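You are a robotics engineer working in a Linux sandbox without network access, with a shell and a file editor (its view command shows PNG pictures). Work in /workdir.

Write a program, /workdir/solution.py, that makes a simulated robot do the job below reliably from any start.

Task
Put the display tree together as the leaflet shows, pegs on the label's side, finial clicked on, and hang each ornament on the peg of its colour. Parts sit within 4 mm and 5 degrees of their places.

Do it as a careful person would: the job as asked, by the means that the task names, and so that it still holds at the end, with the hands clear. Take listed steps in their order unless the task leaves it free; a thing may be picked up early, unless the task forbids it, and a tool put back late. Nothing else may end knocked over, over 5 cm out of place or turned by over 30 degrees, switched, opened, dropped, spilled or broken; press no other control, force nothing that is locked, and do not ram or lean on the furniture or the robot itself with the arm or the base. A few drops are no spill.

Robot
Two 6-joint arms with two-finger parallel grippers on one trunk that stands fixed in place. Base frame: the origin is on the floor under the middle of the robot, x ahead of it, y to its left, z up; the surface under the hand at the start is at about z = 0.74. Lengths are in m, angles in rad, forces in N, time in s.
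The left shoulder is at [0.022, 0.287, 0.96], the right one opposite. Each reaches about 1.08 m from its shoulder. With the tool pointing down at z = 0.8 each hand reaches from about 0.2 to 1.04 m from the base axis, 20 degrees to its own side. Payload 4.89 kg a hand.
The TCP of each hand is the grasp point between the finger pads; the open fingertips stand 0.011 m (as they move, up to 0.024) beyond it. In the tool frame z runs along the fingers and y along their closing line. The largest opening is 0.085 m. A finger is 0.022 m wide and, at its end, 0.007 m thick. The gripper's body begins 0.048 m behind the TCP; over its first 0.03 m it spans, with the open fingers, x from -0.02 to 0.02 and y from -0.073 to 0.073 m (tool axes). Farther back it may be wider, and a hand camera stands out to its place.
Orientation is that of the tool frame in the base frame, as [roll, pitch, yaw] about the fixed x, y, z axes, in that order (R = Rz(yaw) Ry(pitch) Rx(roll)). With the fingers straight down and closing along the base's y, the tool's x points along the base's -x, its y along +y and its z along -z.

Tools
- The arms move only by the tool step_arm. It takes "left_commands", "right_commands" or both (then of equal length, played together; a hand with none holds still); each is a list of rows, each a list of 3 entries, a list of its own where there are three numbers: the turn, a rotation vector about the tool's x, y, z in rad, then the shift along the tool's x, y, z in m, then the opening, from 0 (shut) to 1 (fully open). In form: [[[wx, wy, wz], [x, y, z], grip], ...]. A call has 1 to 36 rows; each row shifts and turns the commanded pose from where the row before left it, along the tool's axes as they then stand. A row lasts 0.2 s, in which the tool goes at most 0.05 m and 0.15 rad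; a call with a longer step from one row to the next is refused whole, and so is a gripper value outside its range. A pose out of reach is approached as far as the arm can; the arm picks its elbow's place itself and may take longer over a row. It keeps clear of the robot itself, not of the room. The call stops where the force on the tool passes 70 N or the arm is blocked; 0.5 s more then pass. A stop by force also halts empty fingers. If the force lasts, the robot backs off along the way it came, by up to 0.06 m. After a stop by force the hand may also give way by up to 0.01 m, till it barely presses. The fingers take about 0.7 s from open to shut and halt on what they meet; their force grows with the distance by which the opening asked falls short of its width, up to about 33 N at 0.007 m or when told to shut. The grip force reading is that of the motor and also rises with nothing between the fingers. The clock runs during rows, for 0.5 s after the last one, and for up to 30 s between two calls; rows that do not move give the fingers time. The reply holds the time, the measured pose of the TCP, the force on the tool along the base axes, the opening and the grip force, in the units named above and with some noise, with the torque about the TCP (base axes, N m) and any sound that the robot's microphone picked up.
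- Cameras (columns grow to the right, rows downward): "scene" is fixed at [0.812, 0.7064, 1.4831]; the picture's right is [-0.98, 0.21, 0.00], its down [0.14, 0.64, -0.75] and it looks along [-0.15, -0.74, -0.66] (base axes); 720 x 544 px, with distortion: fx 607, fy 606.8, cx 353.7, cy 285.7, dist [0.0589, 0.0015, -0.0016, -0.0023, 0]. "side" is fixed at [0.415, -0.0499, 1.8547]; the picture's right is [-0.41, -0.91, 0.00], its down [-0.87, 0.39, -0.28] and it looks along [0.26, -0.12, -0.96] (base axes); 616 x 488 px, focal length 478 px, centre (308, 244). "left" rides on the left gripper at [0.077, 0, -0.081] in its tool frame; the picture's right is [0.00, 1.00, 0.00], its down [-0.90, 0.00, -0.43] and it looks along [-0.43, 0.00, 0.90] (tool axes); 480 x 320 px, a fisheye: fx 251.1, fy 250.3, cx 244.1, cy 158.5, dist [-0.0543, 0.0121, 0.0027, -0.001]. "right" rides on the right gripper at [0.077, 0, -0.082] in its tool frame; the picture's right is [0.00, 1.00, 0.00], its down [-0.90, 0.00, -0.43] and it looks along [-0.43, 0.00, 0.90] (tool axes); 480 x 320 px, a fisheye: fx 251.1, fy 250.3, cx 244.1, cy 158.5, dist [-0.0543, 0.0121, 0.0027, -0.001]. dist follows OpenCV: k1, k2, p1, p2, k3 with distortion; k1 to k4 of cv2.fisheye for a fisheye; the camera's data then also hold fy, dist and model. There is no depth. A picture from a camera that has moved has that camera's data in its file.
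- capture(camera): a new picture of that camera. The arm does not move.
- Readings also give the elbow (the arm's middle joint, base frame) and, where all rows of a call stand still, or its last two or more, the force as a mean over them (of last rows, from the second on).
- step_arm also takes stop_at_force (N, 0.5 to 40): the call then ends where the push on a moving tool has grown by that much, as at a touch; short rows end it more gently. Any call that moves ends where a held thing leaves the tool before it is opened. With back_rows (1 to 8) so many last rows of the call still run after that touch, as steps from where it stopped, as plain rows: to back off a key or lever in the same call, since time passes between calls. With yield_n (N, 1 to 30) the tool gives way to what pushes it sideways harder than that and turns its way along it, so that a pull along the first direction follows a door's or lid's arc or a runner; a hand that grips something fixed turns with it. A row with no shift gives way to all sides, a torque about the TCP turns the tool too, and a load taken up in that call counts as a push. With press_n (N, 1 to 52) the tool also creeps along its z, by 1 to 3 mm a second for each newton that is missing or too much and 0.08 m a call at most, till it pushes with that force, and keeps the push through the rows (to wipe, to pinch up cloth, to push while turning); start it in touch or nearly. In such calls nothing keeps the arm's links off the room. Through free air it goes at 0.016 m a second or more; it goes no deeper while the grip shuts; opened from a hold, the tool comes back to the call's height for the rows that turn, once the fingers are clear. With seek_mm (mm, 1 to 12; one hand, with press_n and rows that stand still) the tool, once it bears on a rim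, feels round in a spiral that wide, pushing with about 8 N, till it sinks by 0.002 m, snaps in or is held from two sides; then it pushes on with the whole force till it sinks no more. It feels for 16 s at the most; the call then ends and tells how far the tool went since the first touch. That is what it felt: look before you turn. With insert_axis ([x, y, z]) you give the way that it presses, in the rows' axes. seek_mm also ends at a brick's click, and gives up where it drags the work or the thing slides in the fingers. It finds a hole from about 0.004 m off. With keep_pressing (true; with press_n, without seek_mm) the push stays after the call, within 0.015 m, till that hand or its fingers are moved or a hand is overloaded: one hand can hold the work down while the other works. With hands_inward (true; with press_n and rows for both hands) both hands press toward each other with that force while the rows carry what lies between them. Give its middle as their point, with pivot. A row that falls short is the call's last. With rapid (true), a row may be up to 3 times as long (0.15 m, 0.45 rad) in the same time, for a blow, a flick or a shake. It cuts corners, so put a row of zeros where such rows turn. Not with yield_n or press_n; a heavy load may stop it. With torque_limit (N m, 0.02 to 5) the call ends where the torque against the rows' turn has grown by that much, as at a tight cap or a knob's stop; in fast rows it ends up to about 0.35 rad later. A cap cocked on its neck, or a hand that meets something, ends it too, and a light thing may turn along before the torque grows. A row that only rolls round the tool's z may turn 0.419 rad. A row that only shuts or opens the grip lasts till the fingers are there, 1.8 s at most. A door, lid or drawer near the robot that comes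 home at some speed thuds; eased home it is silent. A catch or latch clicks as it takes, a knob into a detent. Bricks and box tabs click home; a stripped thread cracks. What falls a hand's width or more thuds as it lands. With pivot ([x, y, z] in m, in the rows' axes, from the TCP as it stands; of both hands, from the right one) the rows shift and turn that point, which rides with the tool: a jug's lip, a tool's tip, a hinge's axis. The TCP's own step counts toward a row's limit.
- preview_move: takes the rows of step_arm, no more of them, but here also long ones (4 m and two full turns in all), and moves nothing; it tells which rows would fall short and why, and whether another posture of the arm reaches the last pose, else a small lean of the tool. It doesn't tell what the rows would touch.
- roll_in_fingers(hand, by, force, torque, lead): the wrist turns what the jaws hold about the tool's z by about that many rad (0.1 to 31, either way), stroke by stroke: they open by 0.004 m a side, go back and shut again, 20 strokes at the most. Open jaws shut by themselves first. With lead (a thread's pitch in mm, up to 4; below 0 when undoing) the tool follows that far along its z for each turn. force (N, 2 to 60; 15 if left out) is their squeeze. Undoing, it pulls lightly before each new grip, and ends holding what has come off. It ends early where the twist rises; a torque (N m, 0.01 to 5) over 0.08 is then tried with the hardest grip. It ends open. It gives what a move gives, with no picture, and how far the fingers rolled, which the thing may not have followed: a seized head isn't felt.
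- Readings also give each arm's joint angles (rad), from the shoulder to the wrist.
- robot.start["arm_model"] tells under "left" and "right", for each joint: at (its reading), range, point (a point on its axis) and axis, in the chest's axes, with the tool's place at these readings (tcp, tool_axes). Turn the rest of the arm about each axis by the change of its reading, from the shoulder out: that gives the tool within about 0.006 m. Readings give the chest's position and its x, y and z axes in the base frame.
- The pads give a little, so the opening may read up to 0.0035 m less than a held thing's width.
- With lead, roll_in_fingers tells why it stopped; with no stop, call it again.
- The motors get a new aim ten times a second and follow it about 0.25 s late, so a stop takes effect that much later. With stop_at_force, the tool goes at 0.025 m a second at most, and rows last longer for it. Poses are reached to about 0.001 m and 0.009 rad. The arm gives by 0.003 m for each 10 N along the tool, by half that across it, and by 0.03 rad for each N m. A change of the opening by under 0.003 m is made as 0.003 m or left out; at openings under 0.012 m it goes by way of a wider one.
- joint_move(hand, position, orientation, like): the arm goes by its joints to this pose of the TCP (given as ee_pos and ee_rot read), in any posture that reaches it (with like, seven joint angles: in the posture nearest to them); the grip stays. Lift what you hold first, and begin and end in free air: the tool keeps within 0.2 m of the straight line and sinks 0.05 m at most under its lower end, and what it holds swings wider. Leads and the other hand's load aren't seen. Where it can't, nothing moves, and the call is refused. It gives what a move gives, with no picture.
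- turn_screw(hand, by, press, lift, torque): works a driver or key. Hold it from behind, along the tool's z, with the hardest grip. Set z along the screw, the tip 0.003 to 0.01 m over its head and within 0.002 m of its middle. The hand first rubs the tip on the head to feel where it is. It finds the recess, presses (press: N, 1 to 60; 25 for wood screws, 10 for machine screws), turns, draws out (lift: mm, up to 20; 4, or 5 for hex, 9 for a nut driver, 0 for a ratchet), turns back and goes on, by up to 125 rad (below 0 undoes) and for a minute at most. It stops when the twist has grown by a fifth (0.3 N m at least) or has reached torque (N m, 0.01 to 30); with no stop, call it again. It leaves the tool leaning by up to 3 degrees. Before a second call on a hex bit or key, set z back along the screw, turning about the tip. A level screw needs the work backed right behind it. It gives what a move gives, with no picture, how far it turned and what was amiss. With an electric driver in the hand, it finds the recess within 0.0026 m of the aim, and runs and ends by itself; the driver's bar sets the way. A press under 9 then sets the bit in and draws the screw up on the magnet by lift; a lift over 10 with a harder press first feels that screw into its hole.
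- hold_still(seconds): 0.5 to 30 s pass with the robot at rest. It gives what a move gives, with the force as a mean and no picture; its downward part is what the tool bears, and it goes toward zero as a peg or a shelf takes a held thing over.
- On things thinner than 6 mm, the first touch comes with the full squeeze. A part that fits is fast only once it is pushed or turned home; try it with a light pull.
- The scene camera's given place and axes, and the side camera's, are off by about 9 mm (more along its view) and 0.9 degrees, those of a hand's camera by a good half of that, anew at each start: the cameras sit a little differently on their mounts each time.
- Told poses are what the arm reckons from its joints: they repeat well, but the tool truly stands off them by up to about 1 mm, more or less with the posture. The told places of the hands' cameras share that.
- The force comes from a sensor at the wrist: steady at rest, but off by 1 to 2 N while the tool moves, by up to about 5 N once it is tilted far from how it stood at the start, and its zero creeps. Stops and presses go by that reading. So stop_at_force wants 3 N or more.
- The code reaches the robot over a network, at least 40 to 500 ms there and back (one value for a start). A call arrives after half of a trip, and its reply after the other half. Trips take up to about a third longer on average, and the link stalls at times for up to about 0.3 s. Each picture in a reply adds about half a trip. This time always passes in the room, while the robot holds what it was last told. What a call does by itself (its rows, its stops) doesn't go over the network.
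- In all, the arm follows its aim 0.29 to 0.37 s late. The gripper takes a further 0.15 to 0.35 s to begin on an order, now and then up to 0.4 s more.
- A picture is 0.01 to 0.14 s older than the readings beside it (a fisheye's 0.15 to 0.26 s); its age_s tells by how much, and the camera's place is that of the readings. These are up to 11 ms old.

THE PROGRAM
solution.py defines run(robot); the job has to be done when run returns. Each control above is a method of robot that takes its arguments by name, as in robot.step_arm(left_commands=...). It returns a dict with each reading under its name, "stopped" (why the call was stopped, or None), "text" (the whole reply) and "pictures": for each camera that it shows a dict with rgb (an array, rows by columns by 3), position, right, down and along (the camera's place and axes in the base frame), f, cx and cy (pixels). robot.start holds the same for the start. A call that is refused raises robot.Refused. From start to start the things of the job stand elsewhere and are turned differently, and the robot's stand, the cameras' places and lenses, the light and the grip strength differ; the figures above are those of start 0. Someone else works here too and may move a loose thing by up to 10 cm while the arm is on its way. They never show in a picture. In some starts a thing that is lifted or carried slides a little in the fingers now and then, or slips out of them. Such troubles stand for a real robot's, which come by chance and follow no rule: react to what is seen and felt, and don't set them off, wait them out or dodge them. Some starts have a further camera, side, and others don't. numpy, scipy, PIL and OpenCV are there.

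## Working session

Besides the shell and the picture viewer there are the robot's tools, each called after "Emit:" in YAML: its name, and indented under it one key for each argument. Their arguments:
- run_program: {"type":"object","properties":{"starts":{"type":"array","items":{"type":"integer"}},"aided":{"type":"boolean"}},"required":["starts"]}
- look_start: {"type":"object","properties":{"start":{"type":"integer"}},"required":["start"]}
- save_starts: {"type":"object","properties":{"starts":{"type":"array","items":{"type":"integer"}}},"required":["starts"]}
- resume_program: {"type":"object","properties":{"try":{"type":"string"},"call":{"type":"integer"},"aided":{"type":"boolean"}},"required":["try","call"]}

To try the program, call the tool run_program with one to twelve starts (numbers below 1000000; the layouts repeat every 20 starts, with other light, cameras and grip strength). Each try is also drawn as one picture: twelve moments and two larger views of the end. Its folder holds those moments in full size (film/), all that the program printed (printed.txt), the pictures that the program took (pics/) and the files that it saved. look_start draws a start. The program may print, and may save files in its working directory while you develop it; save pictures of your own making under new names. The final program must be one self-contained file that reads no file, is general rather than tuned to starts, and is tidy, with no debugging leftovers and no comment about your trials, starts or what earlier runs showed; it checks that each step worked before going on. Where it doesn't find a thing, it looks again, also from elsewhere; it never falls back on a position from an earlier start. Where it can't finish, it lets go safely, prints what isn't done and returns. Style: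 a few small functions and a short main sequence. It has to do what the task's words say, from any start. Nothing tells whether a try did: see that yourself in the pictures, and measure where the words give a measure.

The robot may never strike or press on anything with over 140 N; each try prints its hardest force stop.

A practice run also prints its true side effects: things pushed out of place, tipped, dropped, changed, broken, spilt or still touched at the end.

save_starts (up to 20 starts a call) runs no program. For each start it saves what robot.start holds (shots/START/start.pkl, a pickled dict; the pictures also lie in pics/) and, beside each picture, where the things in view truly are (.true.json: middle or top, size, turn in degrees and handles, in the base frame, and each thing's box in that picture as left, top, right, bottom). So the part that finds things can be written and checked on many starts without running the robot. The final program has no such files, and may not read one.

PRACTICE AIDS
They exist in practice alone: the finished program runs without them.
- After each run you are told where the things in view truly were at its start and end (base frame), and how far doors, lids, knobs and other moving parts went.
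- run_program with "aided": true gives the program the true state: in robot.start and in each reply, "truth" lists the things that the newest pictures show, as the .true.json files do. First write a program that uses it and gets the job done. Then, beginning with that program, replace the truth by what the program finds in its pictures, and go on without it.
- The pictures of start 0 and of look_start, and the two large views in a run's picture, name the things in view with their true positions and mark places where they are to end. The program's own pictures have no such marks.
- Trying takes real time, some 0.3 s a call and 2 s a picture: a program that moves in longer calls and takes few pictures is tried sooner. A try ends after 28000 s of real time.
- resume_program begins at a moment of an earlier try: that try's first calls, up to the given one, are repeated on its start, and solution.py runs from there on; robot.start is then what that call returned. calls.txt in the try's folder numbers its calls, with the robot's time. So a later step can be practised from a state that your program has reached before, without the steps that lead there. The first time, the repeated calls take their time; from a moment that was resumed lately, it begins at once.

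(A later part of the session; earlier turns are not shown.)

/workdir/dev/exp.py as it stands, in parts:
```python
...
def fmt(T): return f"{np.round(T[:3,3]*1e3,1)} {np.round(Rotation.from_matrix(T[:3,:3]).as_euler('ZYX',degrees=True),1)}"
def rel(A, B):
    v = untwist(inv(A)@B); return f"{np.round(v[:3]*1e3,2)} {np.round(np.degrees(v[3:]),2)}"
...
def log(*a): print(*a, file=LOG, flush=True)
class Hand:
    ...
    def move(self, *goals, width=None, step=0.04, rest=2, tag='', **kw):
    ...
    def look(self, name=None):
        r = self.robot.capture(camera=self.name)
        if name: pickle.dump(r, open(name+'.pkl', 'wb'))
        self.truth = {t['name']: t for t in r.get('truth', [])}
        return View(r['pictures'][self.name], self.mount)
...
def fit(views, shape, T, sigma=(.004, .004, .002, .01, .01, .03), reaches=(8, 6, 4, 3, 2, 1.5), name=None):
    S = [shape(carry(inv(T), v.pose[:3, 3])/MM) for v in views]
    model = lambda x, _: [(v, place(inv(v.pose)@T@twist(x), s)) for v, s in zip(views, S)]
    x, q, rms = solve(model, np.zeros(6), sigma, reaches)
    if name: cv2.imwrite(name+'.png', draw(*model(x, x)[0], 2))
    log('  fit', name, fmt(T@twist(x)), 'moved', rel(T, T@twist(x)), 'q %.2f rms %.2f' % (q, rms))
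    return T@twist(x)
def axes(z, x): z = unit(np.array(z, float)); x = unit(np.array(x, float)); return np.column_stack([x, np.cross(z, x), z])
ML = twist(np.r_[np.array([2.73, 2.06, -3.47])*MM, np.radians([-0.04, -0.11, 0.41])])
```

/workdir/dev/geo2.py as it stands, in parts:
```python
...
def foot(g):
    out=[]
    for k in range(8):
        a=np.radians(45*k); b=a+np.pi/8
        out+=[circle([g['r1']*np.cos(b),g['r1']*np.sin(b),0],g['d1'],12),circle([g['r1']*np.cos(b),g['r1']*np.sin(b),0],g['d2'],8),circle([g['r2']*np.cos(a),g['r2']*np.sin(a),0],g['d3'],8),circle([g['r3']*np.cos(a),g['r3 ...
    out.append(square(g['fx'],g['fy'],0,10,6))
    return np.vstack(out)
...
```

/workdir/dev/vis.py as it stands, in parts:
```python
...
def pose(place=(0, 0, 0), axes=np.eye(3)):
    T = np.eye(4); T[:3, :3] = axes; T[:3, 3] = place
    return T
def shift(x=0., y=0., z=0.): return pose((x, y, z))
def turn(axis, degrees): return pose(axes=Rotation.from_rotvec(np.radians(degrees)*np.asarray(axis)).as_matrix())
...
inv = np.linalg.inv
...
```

```bash
cd /workdir/runs/; cd $(ls | tail -1); pwd; sed 's/  */ /g; s/ q \[[^]]*\]//' log.txt
```

```text
/workdir/runs/007_start1
hover [699. 279.6 822.2] [ 90.2 -45.3 179.8] off [-0.21 -0.3 -0.64] [-0.08 0.32 -0.13] F [ 1. -1.9 -1.5] T [0.32, 0.2, 0.23] w 0.0451 []
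 fit m0 [699.5 364.5 755.3] [162.8 -89.9 -72.7] moved [ 0.42 -0.19 0.65] [0.05 0.04 0.12] q 0.57 rms 0.13
down [698.9 279.8 772.6] [ 90.2 -45.3 179.8] off [ 0.33 -0.62 0.01] [-0.03 0.36 -0.01] F [ 0.5 -2.2 -1. ] T [0.31, 0.15, 0.18] w 0.0451 []
shut [698.9 279.7 772.7] [ 90.2 -45.3 179.8] off [ 0.33 -0.62 -0.13] [-0.03 0.36 -0.01] F [ 0.7 -1.8 -0.9] T [0.27, 0.17, 0.2] w 0.02 []
lift [698.9 279.1 892.5] [ 90.2 -45.3 179.8] off [-0.24 -0.62 -0.41] [-0.03 0.36 -0.01] F [ 0.9 -2.3 -2.3] T [0.41, 0.18, 0.19] w 0.02 []
 fit m1 [698. 363.6 874.1] [151.9 -89.9 -61.6] moved [-0.98 1.54 0.32] [0.27 0.03 0. ] q 0.42 rms 0.16
held [18.3 -0.5 84.6] [ -0.2 44.6 179.6]
above [826.6 54.9 914. ] [174. 44.5 179.6] off [0.53 0.08 0.25] [-0.1 0.1 -0.11] F [-0.5 0.7 1.7] T [0.02, 0.15, -0.14] w 0.02 []
above [826.4 54.8 874.1] [174. 44.4 179.6] off [ 0.59 -0.04 0.05] [-0.16 0.21 -0.11] F [-0.9 0.3 1.5] T [0.05, 0.09, -0.07] w 0.02 []
 fit m2 [843.9 53.5 788.5] [ 1.743e+02 -2.000e-01 -1.000e-01] moved [ 0.46 -0.96 -0.99] [-0.04 0.05 -0. ] q 0.40 rms 0.17
 fit f2 [845.5 52.2 769. ] [-95.8 0. 0.1] moved [ 0.17 0.6 -1.03] [0.11 0.02 0.11] q 0.77 rms 0.19
held [17.7 0.4 85.6] [ -0.2 44.6 179.7]
above [827.1 53.8 858.7] [174. 44.5 179.6] off [ 0.26 0.18 -0.54] [-0.03 0.15 -0.02] F [-0.9 0.6 2.2] T [0.04, 0.15, -0.1] w 0.02 []
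insert [828.3 53.9 853.7] [174. 44.8 179.7] off [-20.97 0.54 -20.33] [ 0.03 -0.13 -0.02] F [0.4 0.1 0.5] T [-0.03, 0.01, -0.14] w 0.02 ["stopped in row 5 (left hand): the force on the tool changed by as much as was asked; the commanded pose now lies on the row's line, as far along as the tool got"]
depth [-0.82 -0.35 -0.76] [ 0.04 0.13 -0. ]
insert [827.9 53.6 833.5] [173.9 45. 179.5] off [-6.51 0.11 -6.22] [-0.06 -0.36 0.06] F [ 0.8 -0.3 3.6] T [0.02, 0.03, -0.08] w 0.02 ["stopped in row 30 (left hand): the force on the tool changed by as much as was asked; the commanded pose now lies on the row's line, as far along as the tool got"]
depth [ -0.75 -0.18 -20.88] [-0.08 0.36 0. ]
 fit f4 [845.2 52.4 769.5] [-95.8 0. 0. ] moved [-0.23 -0.33 0.56] [-0.08 0.01 -0.06] q 0.69 rms 0.20
pull [828.1 53.6 840.3] [173.9 44.9 179.5] off [0.71 0.01 0.99] [0. 0.11 0. ] F [-0.3 0.1 1.8] T [-0.03, 0.04, -0.16] w 0.02 []
 fit f5 [845.5 52.5 769.6] [-95.8 0. 0. ] moved [-0.05 0.3 0.1 ] [-0.02 -0.02 -0. ] q 0.74 rms 0.21
{'name': 'tree foot', 'centre': [0.846, 0.052, 0.755], 'size': [0.17, 0.12, 0.03], 'yaw': -96.0, 'tilt': 0, 'foot_top_z': [0.74, 0.77]}
down [828. 53.6 835.1] [173.9 44.8 179.5] off [0.92 0. 1.06] [0. 0.23 0. ] F [ 0.1 -0.1 1. ] T [-0.02, 0.09, -0.13] w 0.02 []
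drag [828.2 52.5 834.9] [173.5 44.6 178.8] off [0.07 0.91 0.22] [-0.41 0.22 0.29] F [0.5 2.7 3.1] T [0.19, 0.01, -0.07] w 0.02 []
drag [828. 51.4 834.5] [173.2 44.5 178.2] off [0.56 1.79 0.31] [-0.83 0.28 0.49] F [0.3 6.8 3. ] T [0.36, 0.02, -0.08] w 0.02 []
drag [827.9 47. 834.8] [173. 44.3 177.6] off [ 0.54 3.37 -0.08] [-1.25 0.5 0.67] F [ 0.1 10.2 3.2] T [0.53, 0.09, -0.05] w 0.02 []
drag [827.4 13.4 834.7] [174.2 44.6 179.5] off [ 0.69 -0.26 -0.12] [-0.2 0.17 -0.2 ] F [-1.6 10.5 2.8] T [0.54, 0.18, -0.07] w 0.0208 []
drag [827.5 -26.8 836.5] [174.1 44.9 180. ] off [-0.66 -0.44 -1.32] [ 0.31 -0.06 -0.16] F [-0.2 8.8 1.8] T [0.47, 0.13, -0.05] w 0.0208 []
{'name': 'tree foot', 'centre': [0.845, -0.026, 0.755], 'size': [0.17, 0.12, 0.03], 'yaw': -95.0, 'tilt': 0, 'foot_top_z': [0.74, 0.77]}
turn [827.1 -25.7 836.2] [171.6 44.8 179.9] off [-0.1 -0.37 -1.45] [-0.09 -0. -0.51] F [-0.4 8.2 3. ] T [0.44, 0.21, 0.23] w 0.0208 []
turn [827.5 -25.8 836.1] [ 168. 44.9 -179.1] off [-0.42 -1.99 -1. ] [-0.07 -0.14 -1.51] F [-0.2 5.6 2.8] T [0.29, 0.18, 0.44] w 0.0208 []
turn [829.3 -21.8 835.8] [ 153.3 44.9 -179.6] off [-0.75 -1.33 -0.23] [ 1.38 -0.17 0.35] F [-2.8 -0.7 2.2] T [-0.06, 0.14, 0.35] w 0.0232 []
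turn [834.1 -12.9 835.5] [128.3 44.6 178.8] off [ 0.57 0.84 -1.05] [-0.16 0.08 0.34] F [-4.7 2. 3.5] T [0.16, 0.04, 0.24] w 0.0259 []
{'name': 'tree foot', 'centre': [0.848, -0.029, 0.755], 'size': [0.17, 0.12, 0.03], 'yaw': -102.0, 'tilt': 0, 'foot_top_z': [0.74, 0.77]}
[846.3 -25.9 750. ] [129.1 0. -0.6]
open [833.7 -12.3 835.2] [128.1 44.7 178.8] off [ 1.29 0.91 -1.34] [-0.04 -0.1 0.45] F [-0.6 0.6 2.5] T [0.21, 0.01, -0.12] w 0.0448 []
{'name': 'tree foot', 'centre': [0.848, -0.029, 0.755], 'size': [0.17, 0.12, 0.03], 'yaw': -102.0, 'tilt': 0, 'foot_top_z': [0.74, 0.77]}
{'name': 'stepped mast', 'centre': [0.848, -0.029, 0.86], 'size': [0.02, 0.02, 0.223], 'yaw': 168.0, 'tilt': 0, 'foot_top_z': [0.748, 0.971]}
back [798.1 28.5 891.9] [128.1 44.7 178.8] off [-1.51 -1.21 1.62] [ 0. -0. -0.] F [-0.2 1. 2.2] T [0.17, 0.05, -0.18] w 0.0448 []
```

```bash
cd /workdir; cat dev/vis.py dev/exp.py > solution.py; cat >> solution.py <<'E'
def run(robot):
    L, R = Hand(robot, 'left', ML), Hand(robot, 'right', np.eye(4))
    mast = pose((.6993, .3652, .7549), axes(-Y, Z)); foot = shift(.8449, .0524, .77)@turn(Z, -95.9)
    G = pose((.017, 0, .062), axes((-1, 0, -1), (1, 0, -1)))
    L.move(shift(z=.1)@mast@G, shift(z=.05)@mast@G, width=0.045, tag='hover')
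    mast = fit([L.look('m0')], mast_shape, mast, name='m0')
    L.move(mast@G, step=0.015, tag='down')
    L.move(width=0, rest=6, tag='shut')
    held = inv(L.at)@mast
    L.move(shift(z=.12)@L.aim, tag='lift')
    sg = (.002, .002, .002, .005, .01, .003)
    v = L.look('m1'); held = inv(L.at)@fit([v], mast_shape, L.at@held, sg, (4, 3, 2, 1.5), name='m1'); log('held', fmt(inv(held)))
    seat = foot@turn(Z, 180)
    L.move(shift(z=.06)@seat@inv(held), tag='above')
    v = L.look('m2'); held = inv(L.at)@fit([v], mast_shape, L.at@held, sg, (4, 3, 2, 1.5), name='m2'); foot = fit([v], foot_shape, foot, name='f2'); log('held', fmt(inv(held)))
    seat = foot@turn(Z, 180)
    L.move(shift(z=.004)@seat@inv(held), step=0.01, tag='above')
    L.move(shift(z=-.03)@seat@inv(held), step=0.001, stop_at_force=12, rest=0, tag='insert')
    log('depth', rel(seat, L.at@held)); v = L.look('m4'); foot = fit([v], foot_shape, foot, name='f4')
    M = shift(z=.002)@L.at@held
    M = shift(*M[:3, 3])@turn(Z, -95.9+180)
    a = 0
    for r, rate, n in ((.012, 10, 2), (.012, 15, 2), (.015, 20, 2)):
        path = []
        for k in range(1, 12*n+1):
            path.append(shift(r*np.cos(k*np.pi/6), r*np.sin(k*np.pi/6))@shift(0.015, 0)@M@turn(Z, a+rate*k/12)@inv(held))
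        a += rate*n
        L.move(*path, rest=0, tag='walk'); v = L.look(); log(L.truth['tree foot']); log(fmt(L.at@held))
    M = M@turn(Z, a)
    L.move(shift(-.02, -.10)@M@inv(held), shift(-.1, -.10)@M@inv(held), shift(-.097, -.10)@M@inv(held), step=0.008, tag='drag'); v = L.look('m6'); log(L.truth['tree foot']); log(fmt(L.at@held))
    L.move(width=0.045, rest=5, tag='open'); v = L.look('m8'); log(L.truth['tree foot']); log(L.truth['stepped mast'])
    L.move(L.aim@shift(z=-.08), tag='back')
E
```

```text
(no output)
```

Emit:
run_program:
  starts: [1]
  aided: true

```text
start 1: the program ran to its end; ended at 51 s after 22 calls; force stops 0; side effects: none; picture: runs/008_start1/film.png
truly, at the start (base frame, m): tree foot middle [0.846, 0.052, 0.755], turned -96.0 degrees; stepped mast middle [0.7, 0.254, 0.755], turned -90.0 degrees; red ornament middle [0.546, -0.387, 0.749], turned -86.0 degrees; orange ornament middle [0.75, -0.197, 0.744], turned -5.0 degrees; yellow ornament middle [0.54, -0.306, 0.749], turned -82.0 degrees; green ornament middle [0.63, -0.227, 0.749], turned 136.0 degrees; long peg arm middle [0.616, 0.225, 0.753], turned -90.0 degrees; blue ornament middle [0.533, -0.227, 0.749], turned -87.0 degrees; purple ornament middle [0.552, -0.466, 0.749], turned -82.0 degrees; pink ornament middle [0.766, -0.403, 0.744], turned -105.0 degrees; short peg arm middle [0.542, 0.225, 0.753], turned -90.0 degrees; gold finial middle [0.7, 0.095, 0.761], turned 90.0 degrees; ornament tray middle [0.595, -0.343, 0.744], turned -86.0 degrees; stick tray middle [0.62, 0.225, 0.744], turned -90.0 degrees; yellow fabric paint middle [0.61, 0.45, 0.779], turned -60.0 degrees
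truly, at the end (base frame, m): tree foot middle [0.754, -0.043, 0.755], turned -5.0 degrees; stepped mast middle [0.754, -0.043, 0.86], turned 175.0 degrees; red ornament middle [0.546, -0.387, 0.749], turned -86.0 degrees; orange ornament middle [0.75, -0.197, 0.744], turned -5.0 degrees; yellow ornament middle [0.54, -0.306, 0.749], turned -82.0 degrees; green ornament middle [0.63, -0.227, 0.749], turned 136.0 degrees; long peg arm middle [0.616, 0.225, 0.753], turned -90.0 degrees; blue ornament middle [0.533, -0.227, 0.749], turned -87.0 degrees; purple ornament middle [0.552, -0.466, 0.749], turned -82.0 degrees; pink ornament middle [0.766, -0.403, 0.744], turned -105.0 degrees; short peg arm middle [0.542, 0.225, 0.753], turned -90.0 degrees; gold finial middle [0.7, 0.095, 0.761], turned 90.0 degrees; ornament tray middle [0.595, -0.343, 0.744], turned -86.0 degrees; stick tray middle [0.62, 0.225, 0.744], turned -90.0 degrees
```

```bash
cd /workdir/runs/; cd $(ls | tail -1); pwd; sed 's/  */ /g; s/ q \[[^]]*\]//' log.txt | tail -n +6; tail -3 calls.txt
```

```text
/workdir/runs/008_start1
 fit m1 [698.5 363.6 875.4] [ 26.7 -89.9 63.5] moved [-0.66 1.46 -0.14] [ 0.23 -0.09 0. ] q 0.33 rms 0.17
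held [17.7 -0.4 62.2] [ -0.3 44.7 179.5]
above [846.6 69.8 891.9] [ 83.5 44.5 179.2] off [ 0.07 -0.45 0.39] [-0.05 0.21 0.22] F [0. 0.9 1.3] T [0.17, -0.1, -0.08] w 0.02 []
 fit m2 [844.1 52.4 828.6] [84. -0.3 -0.1] moved [-0.06 0.56 -0.98] [ 0.06 -0.1 0. ] q 0.34 rms 0.19
 fit f2 [844.6 52. 768.7] [-95.9 0. -0.1] moved [ 0.4 -0.26 -1.26] [-0.08 0.04 0.01] q 0.84 rms 0.17
held [17.9 -0.8 63.2] [ -0.4 44.8 179.4]
above [847. 69.7 835.6] [ 83.5 44.5 179.2] off [ 0.21 -0.36 0.24] [-0.05 0.28 0.25] F [-0.2 0.7 2.2] T [0.26, -0.12, -0.05] w 0.02 []
insert [847.5 69.6 811.4] [ 83.7 45.1 179.4] off [-6.72 0.21 -6.67] [-0.04 -0.29 0.08] F [ 0. -0.4 3.2] T [0.24, -0.05, -0.09] w 0.02 ["stopped in row 33 (left hand): the force on the tool changed by as much as was asked; the commanded pose now lies on the row's line, as far along as the tool got"]
depth [ -0.4 -0.27 -20.44] [-0.09 0.29 -0.03]
 fit f4 [844.6 51.4 769.4] [-95.9 0. -0. ] moved [0.61 0.1 0.61] [0.07 0.01 0.01] q 0.66 rms 0.21
walk [866. 65.8 812.7] [103.6 45. 179.9] off [-1.39 -3.01 2.45] [ 0.61 -0.14 0.09] F [-4.7 -5.7 2.6] T [-0.17, 0.1, -0.31] w 0.0203 []
{'name': 'tree foot', 'centre': [0.869, 0.05, 0.755], 'size': [0.17, 0.12, 0.03], 'yaw': -79.0, 'tilt': 0, 'foot_top_z': [0.74, 0.77]}
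[869. 48. 749.6] [1.036e+02 1.000e-01 4.000e-01]
walk [859.2 64.3 813.6] [133.6 45. 179.5] off [-0.1 -1.06 -0.08] [ 0.19 -0.14 0.08] F [-5.9 -6.2 3.1] T [-0.24, 0.12, -0.44] w 0.0208 []
{'name': 'tree foot', 'centre': [0.869, 0.053, 0.755], 'size': [0.17, 0.12, 0.03], 'yaw': -49.0, 'tilt': 0, 'foot_top_z': [0.74, 0.77]}
[871. 50.7 750.5] [1.339e+02 1.000e-01 1.000e-01]
walk [857.1 54.3 813.3] [173.5 45.2 179.1] off [0.12 0. 0.13] [-0.13 -0.37 0.16] F [-4.1 -5.4 -1. ] T [-0.24, 0.05, -0.31] w 0.0203 []
{'name': 'tree foot', 'centre': [0.872, 0.053, 0.755], 'size': [0.17, 0.12, 0.03], 'yaw': -8.0, 'tilt': 0, 'foot_top_z': [0.74, 0.77]}
[875.2 51.8 750.2] [174.1 0.4 -0.2]
drag [735. -43.3 812. ] [173.5 45.6 178. ] off [-2.23 2.88 4.33] [-1.21 -0.77 0.15] F [4.6 2. 2.7] T [0.05, -0.06, -0.15] w 0.02 []
{'name': 'tree foot', 'centre': [0.754, -0.043, 0.755], 'size': [0.17, 0.12, 0.03], 'yaw': -5.0, 'tilt': 0, 'foot_top_z': [0.74, 0.77]}
[753.7 -44.8 749.1] [174.8 0.8 -1. ]
open [735. -43.3 812. ] [173.5 45.6 178. ] off [-0. -0. -0.] [ 0. -0. 0.] F [-0.1 0.6 1.9] T [0.03, 0.15, -0.14] w 0.0451 []
{'name': 'tree foot', 'centre': [0.754, -0.043, 0.755], 'size': [0.17, 0.12, 0.03], 'yaw': -5.0, 'tilt': 0, 'foot_top_z': [0.74, 0.77]}
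{'name': 'stepped mast', 'centre': [0.754, -0.043, 0.86], 'size': [0.02, 0.02, 0.223], 'yaw': 175.0, 'tilt': 0, 'foot_top_z': [0.748, 0.971]}
back [676.4 -40.4 867.3] [173.8 45. 178.3] off [ 1.45 -0.97 -0.61] [ 0.08 0.58 -0.18] F [-0.5 0.8 1.4] T [0.0, 0.08, -0.16] w 0.0451 []
20 49.5 s step_arm
21 49.6 s capture
22 51.4 s step_arm
```

```bash
cd /workdir && ls && ls dev runs && cat dev/vis.py
```

```text
dev
pics
runs
shots
solution.py
start0
view
dev:
base.py
cal0.py
cal1.pkl
cam.py
exp.py
geo.py
geo2.pkl
geo2.py
mont.py
overview.py
tab.py
vis.py
win.py

runs:
002_start1
003_start1
004_start1
005_start1
006_start1
007_start1
008_start1
import numpy as np, cv2
from scipy.spatial.transform import Rotation
MM = 1e-3
X, Y, Z = np.eye(3)

def pose(place=(0, 0, 0), axes=np.eye(3)):
    T = np.eye(4); T[:3, :3] = axes; T[:3, 3] = place
    return T
def shift(x=0., y=0., z=0.): return pose((x, y, z))
def turn(axis, degrees): return pose(axes=Rotation.from_rotvec(np.radians(degrees)*np.asarray(axis)).as_matrix())
def twist(v): return pose(v[:3], Rotation.from_rotvec(v[3:]).as_matrix())
def untwist(T): return np.r_[T[:3, 3], Rotation.from_matrix(T[:3, :3]).as_rotvec()]
def carry(T, points): return np.asarray(points)@T[:3, :3].T+T[:3, 3]
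def unit(v): return v/(np.linalg.norm(v, axis=-1, keepdims=True)+1e-12)
inv = np.linalg.inv

class View:
    def __init__(self, picture, mount=np.eye(4)):
        axes = np.column_stack([picture['right'], picture['down'], picture['along']])
        self.told = pose(picture['position'], Rotation.from_matrix(axes).as_matrix())
        self.pose = self.told@mount
        self.lens = picture
        self.rgb = picture['rgb']
        self.lab = cv2.cvtColor(cv2.GaussianBlur(self.rgb.astype(np.float32)/255, (0, 0), 0.6), cv2.COLOR_RGB2Lab)
    def project(self, q):
        L = self.lens; k = L['dist']
        r = np.hypot(q[..., 0], q[..., 1])+1e-12
        a = np.minimum(np.arctan2(r, q[..., 2]), 1.4)
        s = a*(1+k[0]*a**2+k[1]*a**4+k[2]*a**6+k[3]*a**8)/r
        return np.stack([L['cx']+L['f']*s*q[..., 0], L['cy']+L['fy']*s*q[..., 1]], -1)
    def pixels(self, points): return self.project(carry(inv(self.pose), points))
    def inside(self, uv, margin=4):
        h, w = self.rgb.shape[:2]
        return (np.abs(uv-[w/2, h/2]) < [w/2-margin, h/2-margin]).all(-1) & (np.linalg.norm(uv-[w/2, h/2], axis=-1) < 245)

def sample(image, uv):
    uv = uv.astype(np.float32)
    return cv2.remap(image, uv[..., 0], uv[..., 1], cv2.INTER_LINEAR, borderMode=cv2.BORDER_REPLICATE)

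def circle(centre, r, n=16, u=X, v=Y):
    a = np.arange(n)[:, None]*2*np.pi/n
    return np.hstack([centre+r*(np.cos(a)*u+np.sin(a)*v), np.cos(a)*v-np.sin(a)*u])
def line(a, b, gap=3.):
    a, b = np.array(a, float), np.array(b, float)
    n = max(2, round(np.linalg.norm(b-a)/gap))
    return np.hstack([a+(b-a)*((np.arange(n)[:, None]+0.5)/n), np.tile(unit(b-a), (n, 1))])
def square(hx, hy, z, cut=1., gap=3.):
    return np.vstack([line((s*(hx-cut), s*hy, z), (-s*(hx-cut), s*hy, z), gap) for s in (1, -1)] +
                     [line((s*hx, -s*(hy-cut), z), (s*hx, s*(hy-cut), z), gap) for s in (1, -1)])
def tube(spine, r, eye):
    side = r*unit(np.cross(spine[:, 3:], spine[:, :3]-eye))
    return np.vstack([np.hstack([spine[:, :3]+s*side, s*spine[:, 3:]]) for s in (1, -1)])
def ball(centre, r, eye, n=32):
    w = unit(centre-eye); u = unit(np.cross(w, Y+0.3*X))
    return circle(centre, r*(1+0.5*(r/np.linalg.norm(centre-eye))**2), n, u, np.cross(w, u))
def post(half, z0, z1, eye, gap=3.):
    out = []
    for sx, sy in ((1, 1), (-1, 1), (-1, -1), (1, -1)):
        if (sx*eye[0] > half) != (sy*eye[1] > half):
            out.append(line((sx*half, sy*half, z0+1), (sx*half, sy*half, z1-1), gap))
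    return np.vstack(out) if out else np.zeros((0, 6))

def find_edges(view, uv, normal, reach):
    s = np.arange(-reach-1, reach+1.1, 0.5)
    along = normal[:, ::-1]*[1, -1]
    line_ = uv[:, None]+s[:, None]*normal[:, None]
    profile = sum(sample(view.lab, line_+k*along[:, None]) for k in (-1, 0, 1))/3
    slope = np.linalg.norm(profile[:, 2:]-profile[:, :-2], axis=-1); s = s[1:-1]
    peak = (slope[:, 1:-1] >= slope[:, :-2]) & (slope[:, 1:-1] > slope[:, 2:])
    k = 1+np.argmax(peak*np.sqrt(slope[:, 1:-1])*np.exp(-0.5*(s[1:-1]/reach)**2), 1)
    a, b, c = (slope[np.arange(len(k)), k+d] for d in (-1, 0, 1))
    offset = s[k]+np.clip(0.25*(a-c)/np.minimum(a-2*b+c, -1e-6), -0.5, 0.5)
    return offset, peak.any(1)*np.clip(b/6, 0, 1)**2

def solve(model, x, sigma, reaches=(6, 4, 3, 2, 2, 1.5)):
    """model(x) -> list of (view, samples in the camera frame)"""
    x0, x, sigma = np.array(x, float), np.array(x, float), np.asarray(sigma, float)
    for reach in reaches:
        base = model(x, x); moved = [model(x+np.eye(len(x))[i]*sigma[i]*1e-3, x) for i in range(len(x))]
        J, r, w = [], [], []
        for j, (view, S) in enumerate(base):
            uv = view.project(S[:, :3]); t = unit(view.project(S[:, :3]+1e-4*S[:, 3:])-uv); n = t[:, ::-1]*[1, -1]
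            off, wt = find_edges(view, uv, n, reach)
            J.append(np.column_stack([((view.project(m[j][1][:, :3])-uv)*n).sum(1)*1e3 for m in moved])); r.append(off); w.append(wt*view.inside(uv))
        J, r, w = np.vstack(J), np.concatenate(r), np.concatenate(w)
        d = np.zeros(len(x))
        for _ in range(6):
            W = w/(1+((r-J@d)/(0.25*reach))**2)**2
            d = np.linalg.solve(J.T@(J*W[:, None])+np.eye(len(x)), J.T@(W*r)-(x-x0)/sigma)
        x = x+d*sigma
    e = r-J@d
    return x, (w*(np.abs(e) < 0.7)).sum()/len(w), np.sqrt((W*e*e).sum()/W.sum())

def place(T, S):
    return np.hstack([carry(T, S[:, :3]*MM), S[:, 3:]@T[:3, :3].T])

def draw(view, S, scale=3, crop=True):
    im = cv2.resize((255*(view.rgb[..., ::-1]/255.)**0.7).astype(np.uint8), None, fx=scale, fy=scale, interpolation=cv2.INTER_CUBIC)
    uv = (view.project(S[:, :3])+0.5)*scale-0.5
    for p in uv: cv2.circle(im, tuple(np.round(p*16).astype(int)), 14, (0, 255, 0), -1, cv2.LINE_AA, 4)
    return im
```

```bash
cd /workdir && cat dev/exp.py && echo ------- && sed -n '/^def run/,$p' solution.py && cat dev/cam.py dev/mont.py
```

```text
import pickle
def tool(yaw=0., pitch=0.): return turn(Z, yaw)@turn(Y, -pitch)@turn(Y, 180)
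def fmt(T): return f"{np.round(T[:3,3]*1e3,1)} {np.round(Rotation.from_matrix(T[:3,:3]).as_euler('ZYX',degrees=True),1)}"
def rel(A, B):
    v = untwist(inv(A)@B); return f"{np.round(v[:3]*1e3,2)} {np.round(np.degrees(v[3:]),2)}"
LOG = open('log.txt', 'w')
def log(*a): print(*a, file=LOG, flush=True)
class Hand:
    def __init__(self, robot, name, mount):
        self.robot, self.name, self.mount = robot, name, mount
        self.read(robot.start); self.aim = self.at; self.grip = min(1., self.width/0.085)
    def read(self, r):
        n = self.name; self.r = r
        self.at = pose(r[n+'_ee_pos'], Rotation.from_euler('xyz', r[n+'_ee_rot']).as_matrix())
        self.width = r[n+'_gripper_width']; self.force = np.array(r[n+'_wrist_force'])
    def say(self, tag):
        extra = [l for l in self.r['text'].split('\n') if not l.startswith(('left_', 'right_', 'chest', 'time')) and 'joints allow' not in l]
        log(tag, fmt(self.at), 'off', rel(self.aim, self.at), 'F', self.force, 'T', self.r[self.name+'_torque'], 'w', self.width, 'q', np.round(self.r[self.name+'_joint angles'], 2), extra)
    def move(self, *goals, width=None, step=0.04, rest=2, tag='', **kw):
        if width is not None: self.grip = float(width/0.085)
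        rows, a = [], self.aim
        for b in goals:
            w = untwist(inv(a)@b)[3:]; d = b[:3, 3]-a[:3, 3]
            n = int(max(1, np.ceil(np.linalg.norm(d)/step), np.ceil(np.linalg.norm(w)/0.14)))
            for i in range(n):
                rows.append([(w/n).tolist(), ((a[:3, :3]@Rotation.from_rotvec(w*i/n).as_matrix()).T@d/n).tolist(), self.grip])
            a = b
        rows += [[[0, 0, 0], [0, 0, 0], self.grip]]*rest
        for i in range(0, len(rows), 36):
            self.read(self.robot.step_arm(**{self.name+'_commands': rows[i:i+36]}, **kw))
            if self.r['stopped']: break
        self.aim = a; self.say(tag)
        v = untwist(inv(a)@self.at)
        if self.r['stopped'] or np.linalg.norm(v[:3]) > 0.002 or np.linalg.norm(v[3:]) > 0.02 or 'press_n' in kw: self.aim = self.at
    def look(self, name=None):
        r = self.robot.capture(camera=self.name)
        if name: pickle.dump(r, open(name+'.pkl', 'wb'))
        self.truth = {t['name']: t for t in r.get('truth', [])}
        return View(r['pictures'][self.name], self.mount)
    def eye_at(self, point, d, yaw, pitch):
        T = tool(yaw, pitch); T[:3, 3] = np.array(point)-T[:3, :3]@(np.array([0.077, 0, -0.081])+d*np.array([-0.43, 0, 0.9])); return T

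def foot_shape(eye):
    out = [square(85, 60, 0, 10, 6)]
    for k in range(8):
        a = np.radians(45*k); u = np.array([np.cos(a), np.sin(a), 0]); a += np.pi/8; v = np.array([np.cos(a), np.sin(a), 0])
        out += [circle(41.5*v, 7.4, 12), circle(41.5*v, 3.05, 8), circle(25.5*u, 2.45, 8), circle(51.1*u, 1.9, 8)]
    return np.vstack(out)
def mast_shape(eye):
    out = []
    for h, z0, z1 in ((10, 0, 105), (7.8, 105, 197), (5.6, 197, 213)):
        out.append(post(h, z0+2, z1-2, eye, 2.))
        for n in (X, -X, Y, -Y):
            t = np.cross(Z, n)
            if (eye@n > h) != (eye[2] > z1): out.append(line(h*n-(h-1)*t+z1*Z, h*n+(h-1)*t+z1*Z, 1.5))
            if z0 == 0 and (eye@n > h) != (eye[2] < 0): out.append(line(h*n-(h-1)*t, h*n+(h-1)*t, 1.5))
    out.append(tube(line((0, 0, 216), (0, 0, 222), 1.5), 3.75, eye))
    return np.vstack(out)
def arm_shape(long):
    def shape(eye):
        xs = (-129, -43, 43, 129) if long else (-86, 86)
        out = [circle(x*X, 6.25) for x in xs+(() if long else (-16, 16))]+[circle((x+k)*X, 3.05, 8) for x in xs for k in (-11.6, 11.6)]
        h = 8 if long else 5.8
        return np.vstack(out+[square(h, h, 0, 1, 1.5), square(150 if long else 107, 14, 0, 3, 6)])
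    return shape
def fit(views, shape, T, sigma=(.004, .004, .002, .01, .01, .03), reaches=(8, 6, 4, 3, 2, 1.5), name=None):
    S = [shape(carry(inv(T), v.pose[:3, 3])/MM) for v in views]
    model = lambda x, _: [(v, place(inv(v.pose)@T@twist(x), s)) for v, s in zip(views, S)]
    x, q, rms = solve(model, np.zeros(6), sigma, reaches)
    if name: cv2.imwrite(name+'.png', draw(*model(x, x)[0], 2))
    log('  fit', name, fmt(T@twist(x)), 'moved', rel(T, T@twist(x)), 'q %.2f rms %.2f' % (q, rms))
    return T@twist(x)
def axes(z, x): z = unit(np.array(z, float)); x = unit(np.array(x, float)); return np.column_stack([x, np.cross(z, x), z])
ML = twist(np.r_[np.array([2.73, 2.06, -3.47])*MM, np.radians([-0.04, -0.11, 0.41])])
-------
def run(robot):
    L, R = Hand(robot, 'left', ML), Hand(robot, 'right', np.eye(4))
    mast = pose((.6993, .3652, .7549), axes(-Y, Z)); foot = shift(.8449, .0524, .77)@turn(Z, -95.9)
    G = pose((.017, 0, .062), axes((-1, 0, -1), (1, 0, -1)))
    L.move(shift(z=.1)@mast@G, shift(z=.05)@mast@G, width=0.045, tag='hover')
    mast = fit([L.look('m0')], mast_shape, mast, name='m0')
    L.move(mast@G, step=0.015, tag='down')
    L.move(width=0, rest=6, tag='shut')
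    held = inv(L.at)@mast
    L.move(shift(z=.12)@L.aim, tag='lift')
    sg = (.002, .002, .002, .005, .01, .003)
    v = L.look('m1'); held = inv(L.at)@fit([v], mast_shape, L.at@held, sg, (4, 3, 2, 1.5), name='m1'); log('held', fmt(inv(held)))
    seat = foot@turn(Z, 180)
    L.move(shift(z=.06)@seat@inv(held), tag='above')
    v = L.look('m2'); held = inv(L.at)@fit([v], mast_shape, L.at@held, sg, (4, 3, 2, 1.5), name='m2'); foot = fit([v], foot_shape, foot, name='f2'); log('held', fmt(inv(held)))
    seat = foot@turn(Z, 180)
    L.move(shift(z=.004)@seat@inv(held), step=0.01, tag='above')
    L.move(shift(z=-.03)@seat@inv(held), step=0.001, stop_at_force=12, rest=0, tag='insert')
    log('depth', rel(seat, L.at@held)); v = L.look('m4'); foot = fit([v], foot_shape, foot, name='f4')
    M = shift(z=.002)@L.at@held
    M = shift(*M[:3, 3])@turn(Z, -95.9+180)
    a = 0
    for r, rate, n in ((.012, 10, 2), (.012, 15, 2), (.015, 20, 2)):
        path = []
        for k in range(1, 12*n+1):
            path.append(shift(r*np.cos(k*np.pi/6), r*np.sin(k*np.pi/6))@shift(0.015, 0)@M@turn(Z, a+rate*k/12)@inv(held))
        a += rate*n
        L.move(*path, rest=0, tag='walk'); v = L.look(); log(L.truth['tree foot']); log(fmt(L.at@held))
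    M = M@turn(Z, a)
    L.move(shift(-.02, -.10)@M@inv(held), shift(-.1, -.10)@M@inv(held), shift(-.097, -.10)@M@inv(held), step=0.008, tag='drag'); v = L.look('m6'); log(L.truth['tree foot']); log(fmt(L.at@held))
    L.move(width=0.045, rest=5, tag='open'); v = L.look('m8'); log(L.truth['tree foot']); log(L.truth['stepped mast'])
    L.move(L.aim@shift(z=-.08), tag='back')
import pickle, numpy as np, cv2
from scipy.spatial.transform import Rotation as Rot
from scipy.optimize import least_squares
def load(f):
    d=pickle.load(open(f,'rb')); return list(d['pictures'].values())[0]
def campose(p,c=np.zeros(6)):
    R=np.column_stack([p['right'],p['down'],p['along']]); u,_,v=np.linalg.svd(R); R=u@v
    return np.array(p['position'])+R@c[:3], R@Rot.from_rotvec(c[3:]).as_matrix()
def proj(p,P,c=np.zeros(6)):
    t,R=campose(p,c); q=(np.asarray(P)-t)@R
    k=p.get('dist',np.zeros(5))
    if p.get('model')=='fisheye':
        r=np.hypot(q[...,0],q[...,1])+1e-12; th=np.arctan2(r,q[...,2]); t2=th*th
        s=th*(1+t2*(k[0]+t2*(k[1]+t2*(k[2]+t2*k[3]))))/r
        a,b=q[...,0]*s,q[...,1]*s
    else:
        x,y=q[...,0]/q[...,2],q[...,1]/q[...,2]; r2=x*x+y*y; s=1+r2*(k[0]+r2*(k[1]+r2*k[4]))
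        a=x*s+2*k[2]*x*y+k[3]*(r2+2*x*x); b=y*s+k[2]*(r2+2*y*y)+2*k[3]*x*y
    return np.stack([p['cx']+p['f']*a,p['cy']+p.get('fy',p['f'])*b],-1)
def rect(p,o,ex,ey,w,h,res,c=np.zeros(6)):
    u,v=np.meshgrid((np.arange(int(w/res)+1)*res-w/2),(np.arange(int(h/res)+1)*res-h/2))
    P=np.array(o)+u[...,None]*np.array(ex)+v[...,None]*np.array(ey)
    m=proj(p,P,c).astype(np.float32)
    return cv2.remap(p['rgb'],m[...,0],m[...,1],cv2.INTER_CUBIC),P
import sys,pickle,cv2,numpy as np
def load(f):
    if f.endswith('.pkl'):
        d=pickle.load(open(f,'rb')); return list(d['pictures'].values())[0]['rgb'][...,::-1].copy()
    return cv2.imread(f)
out,cols,sc=sys.argv[1],int(sys.argv[2]),float(sys.argv[3])
ims=[]
for f in sys.argv[4:]:
    im=load(f); im=cv2.resize(im,None,fx=sc,fy=sc,interpolation=cv2.INTER_CUBIC if sc>1 else cv2.INTER_AREA)
    if ims and im.shape!=ims[0].shape: im=cv2.resize(im,ims[0].shape[1::-1],interpolation=cv2.INTER_AREA)
    cv2.putText(im,f.split('/')[-1][:-4],(5,15),0,0.5,(0,255,0),1); ims.append(im)
while len(ims)%cols: ims.append(ims[0]*0)
cv2.imwrite(out,np.vstack([np.hstack(ims[i:i+cols]) for i in range(0,len(ims),cols)]))
```

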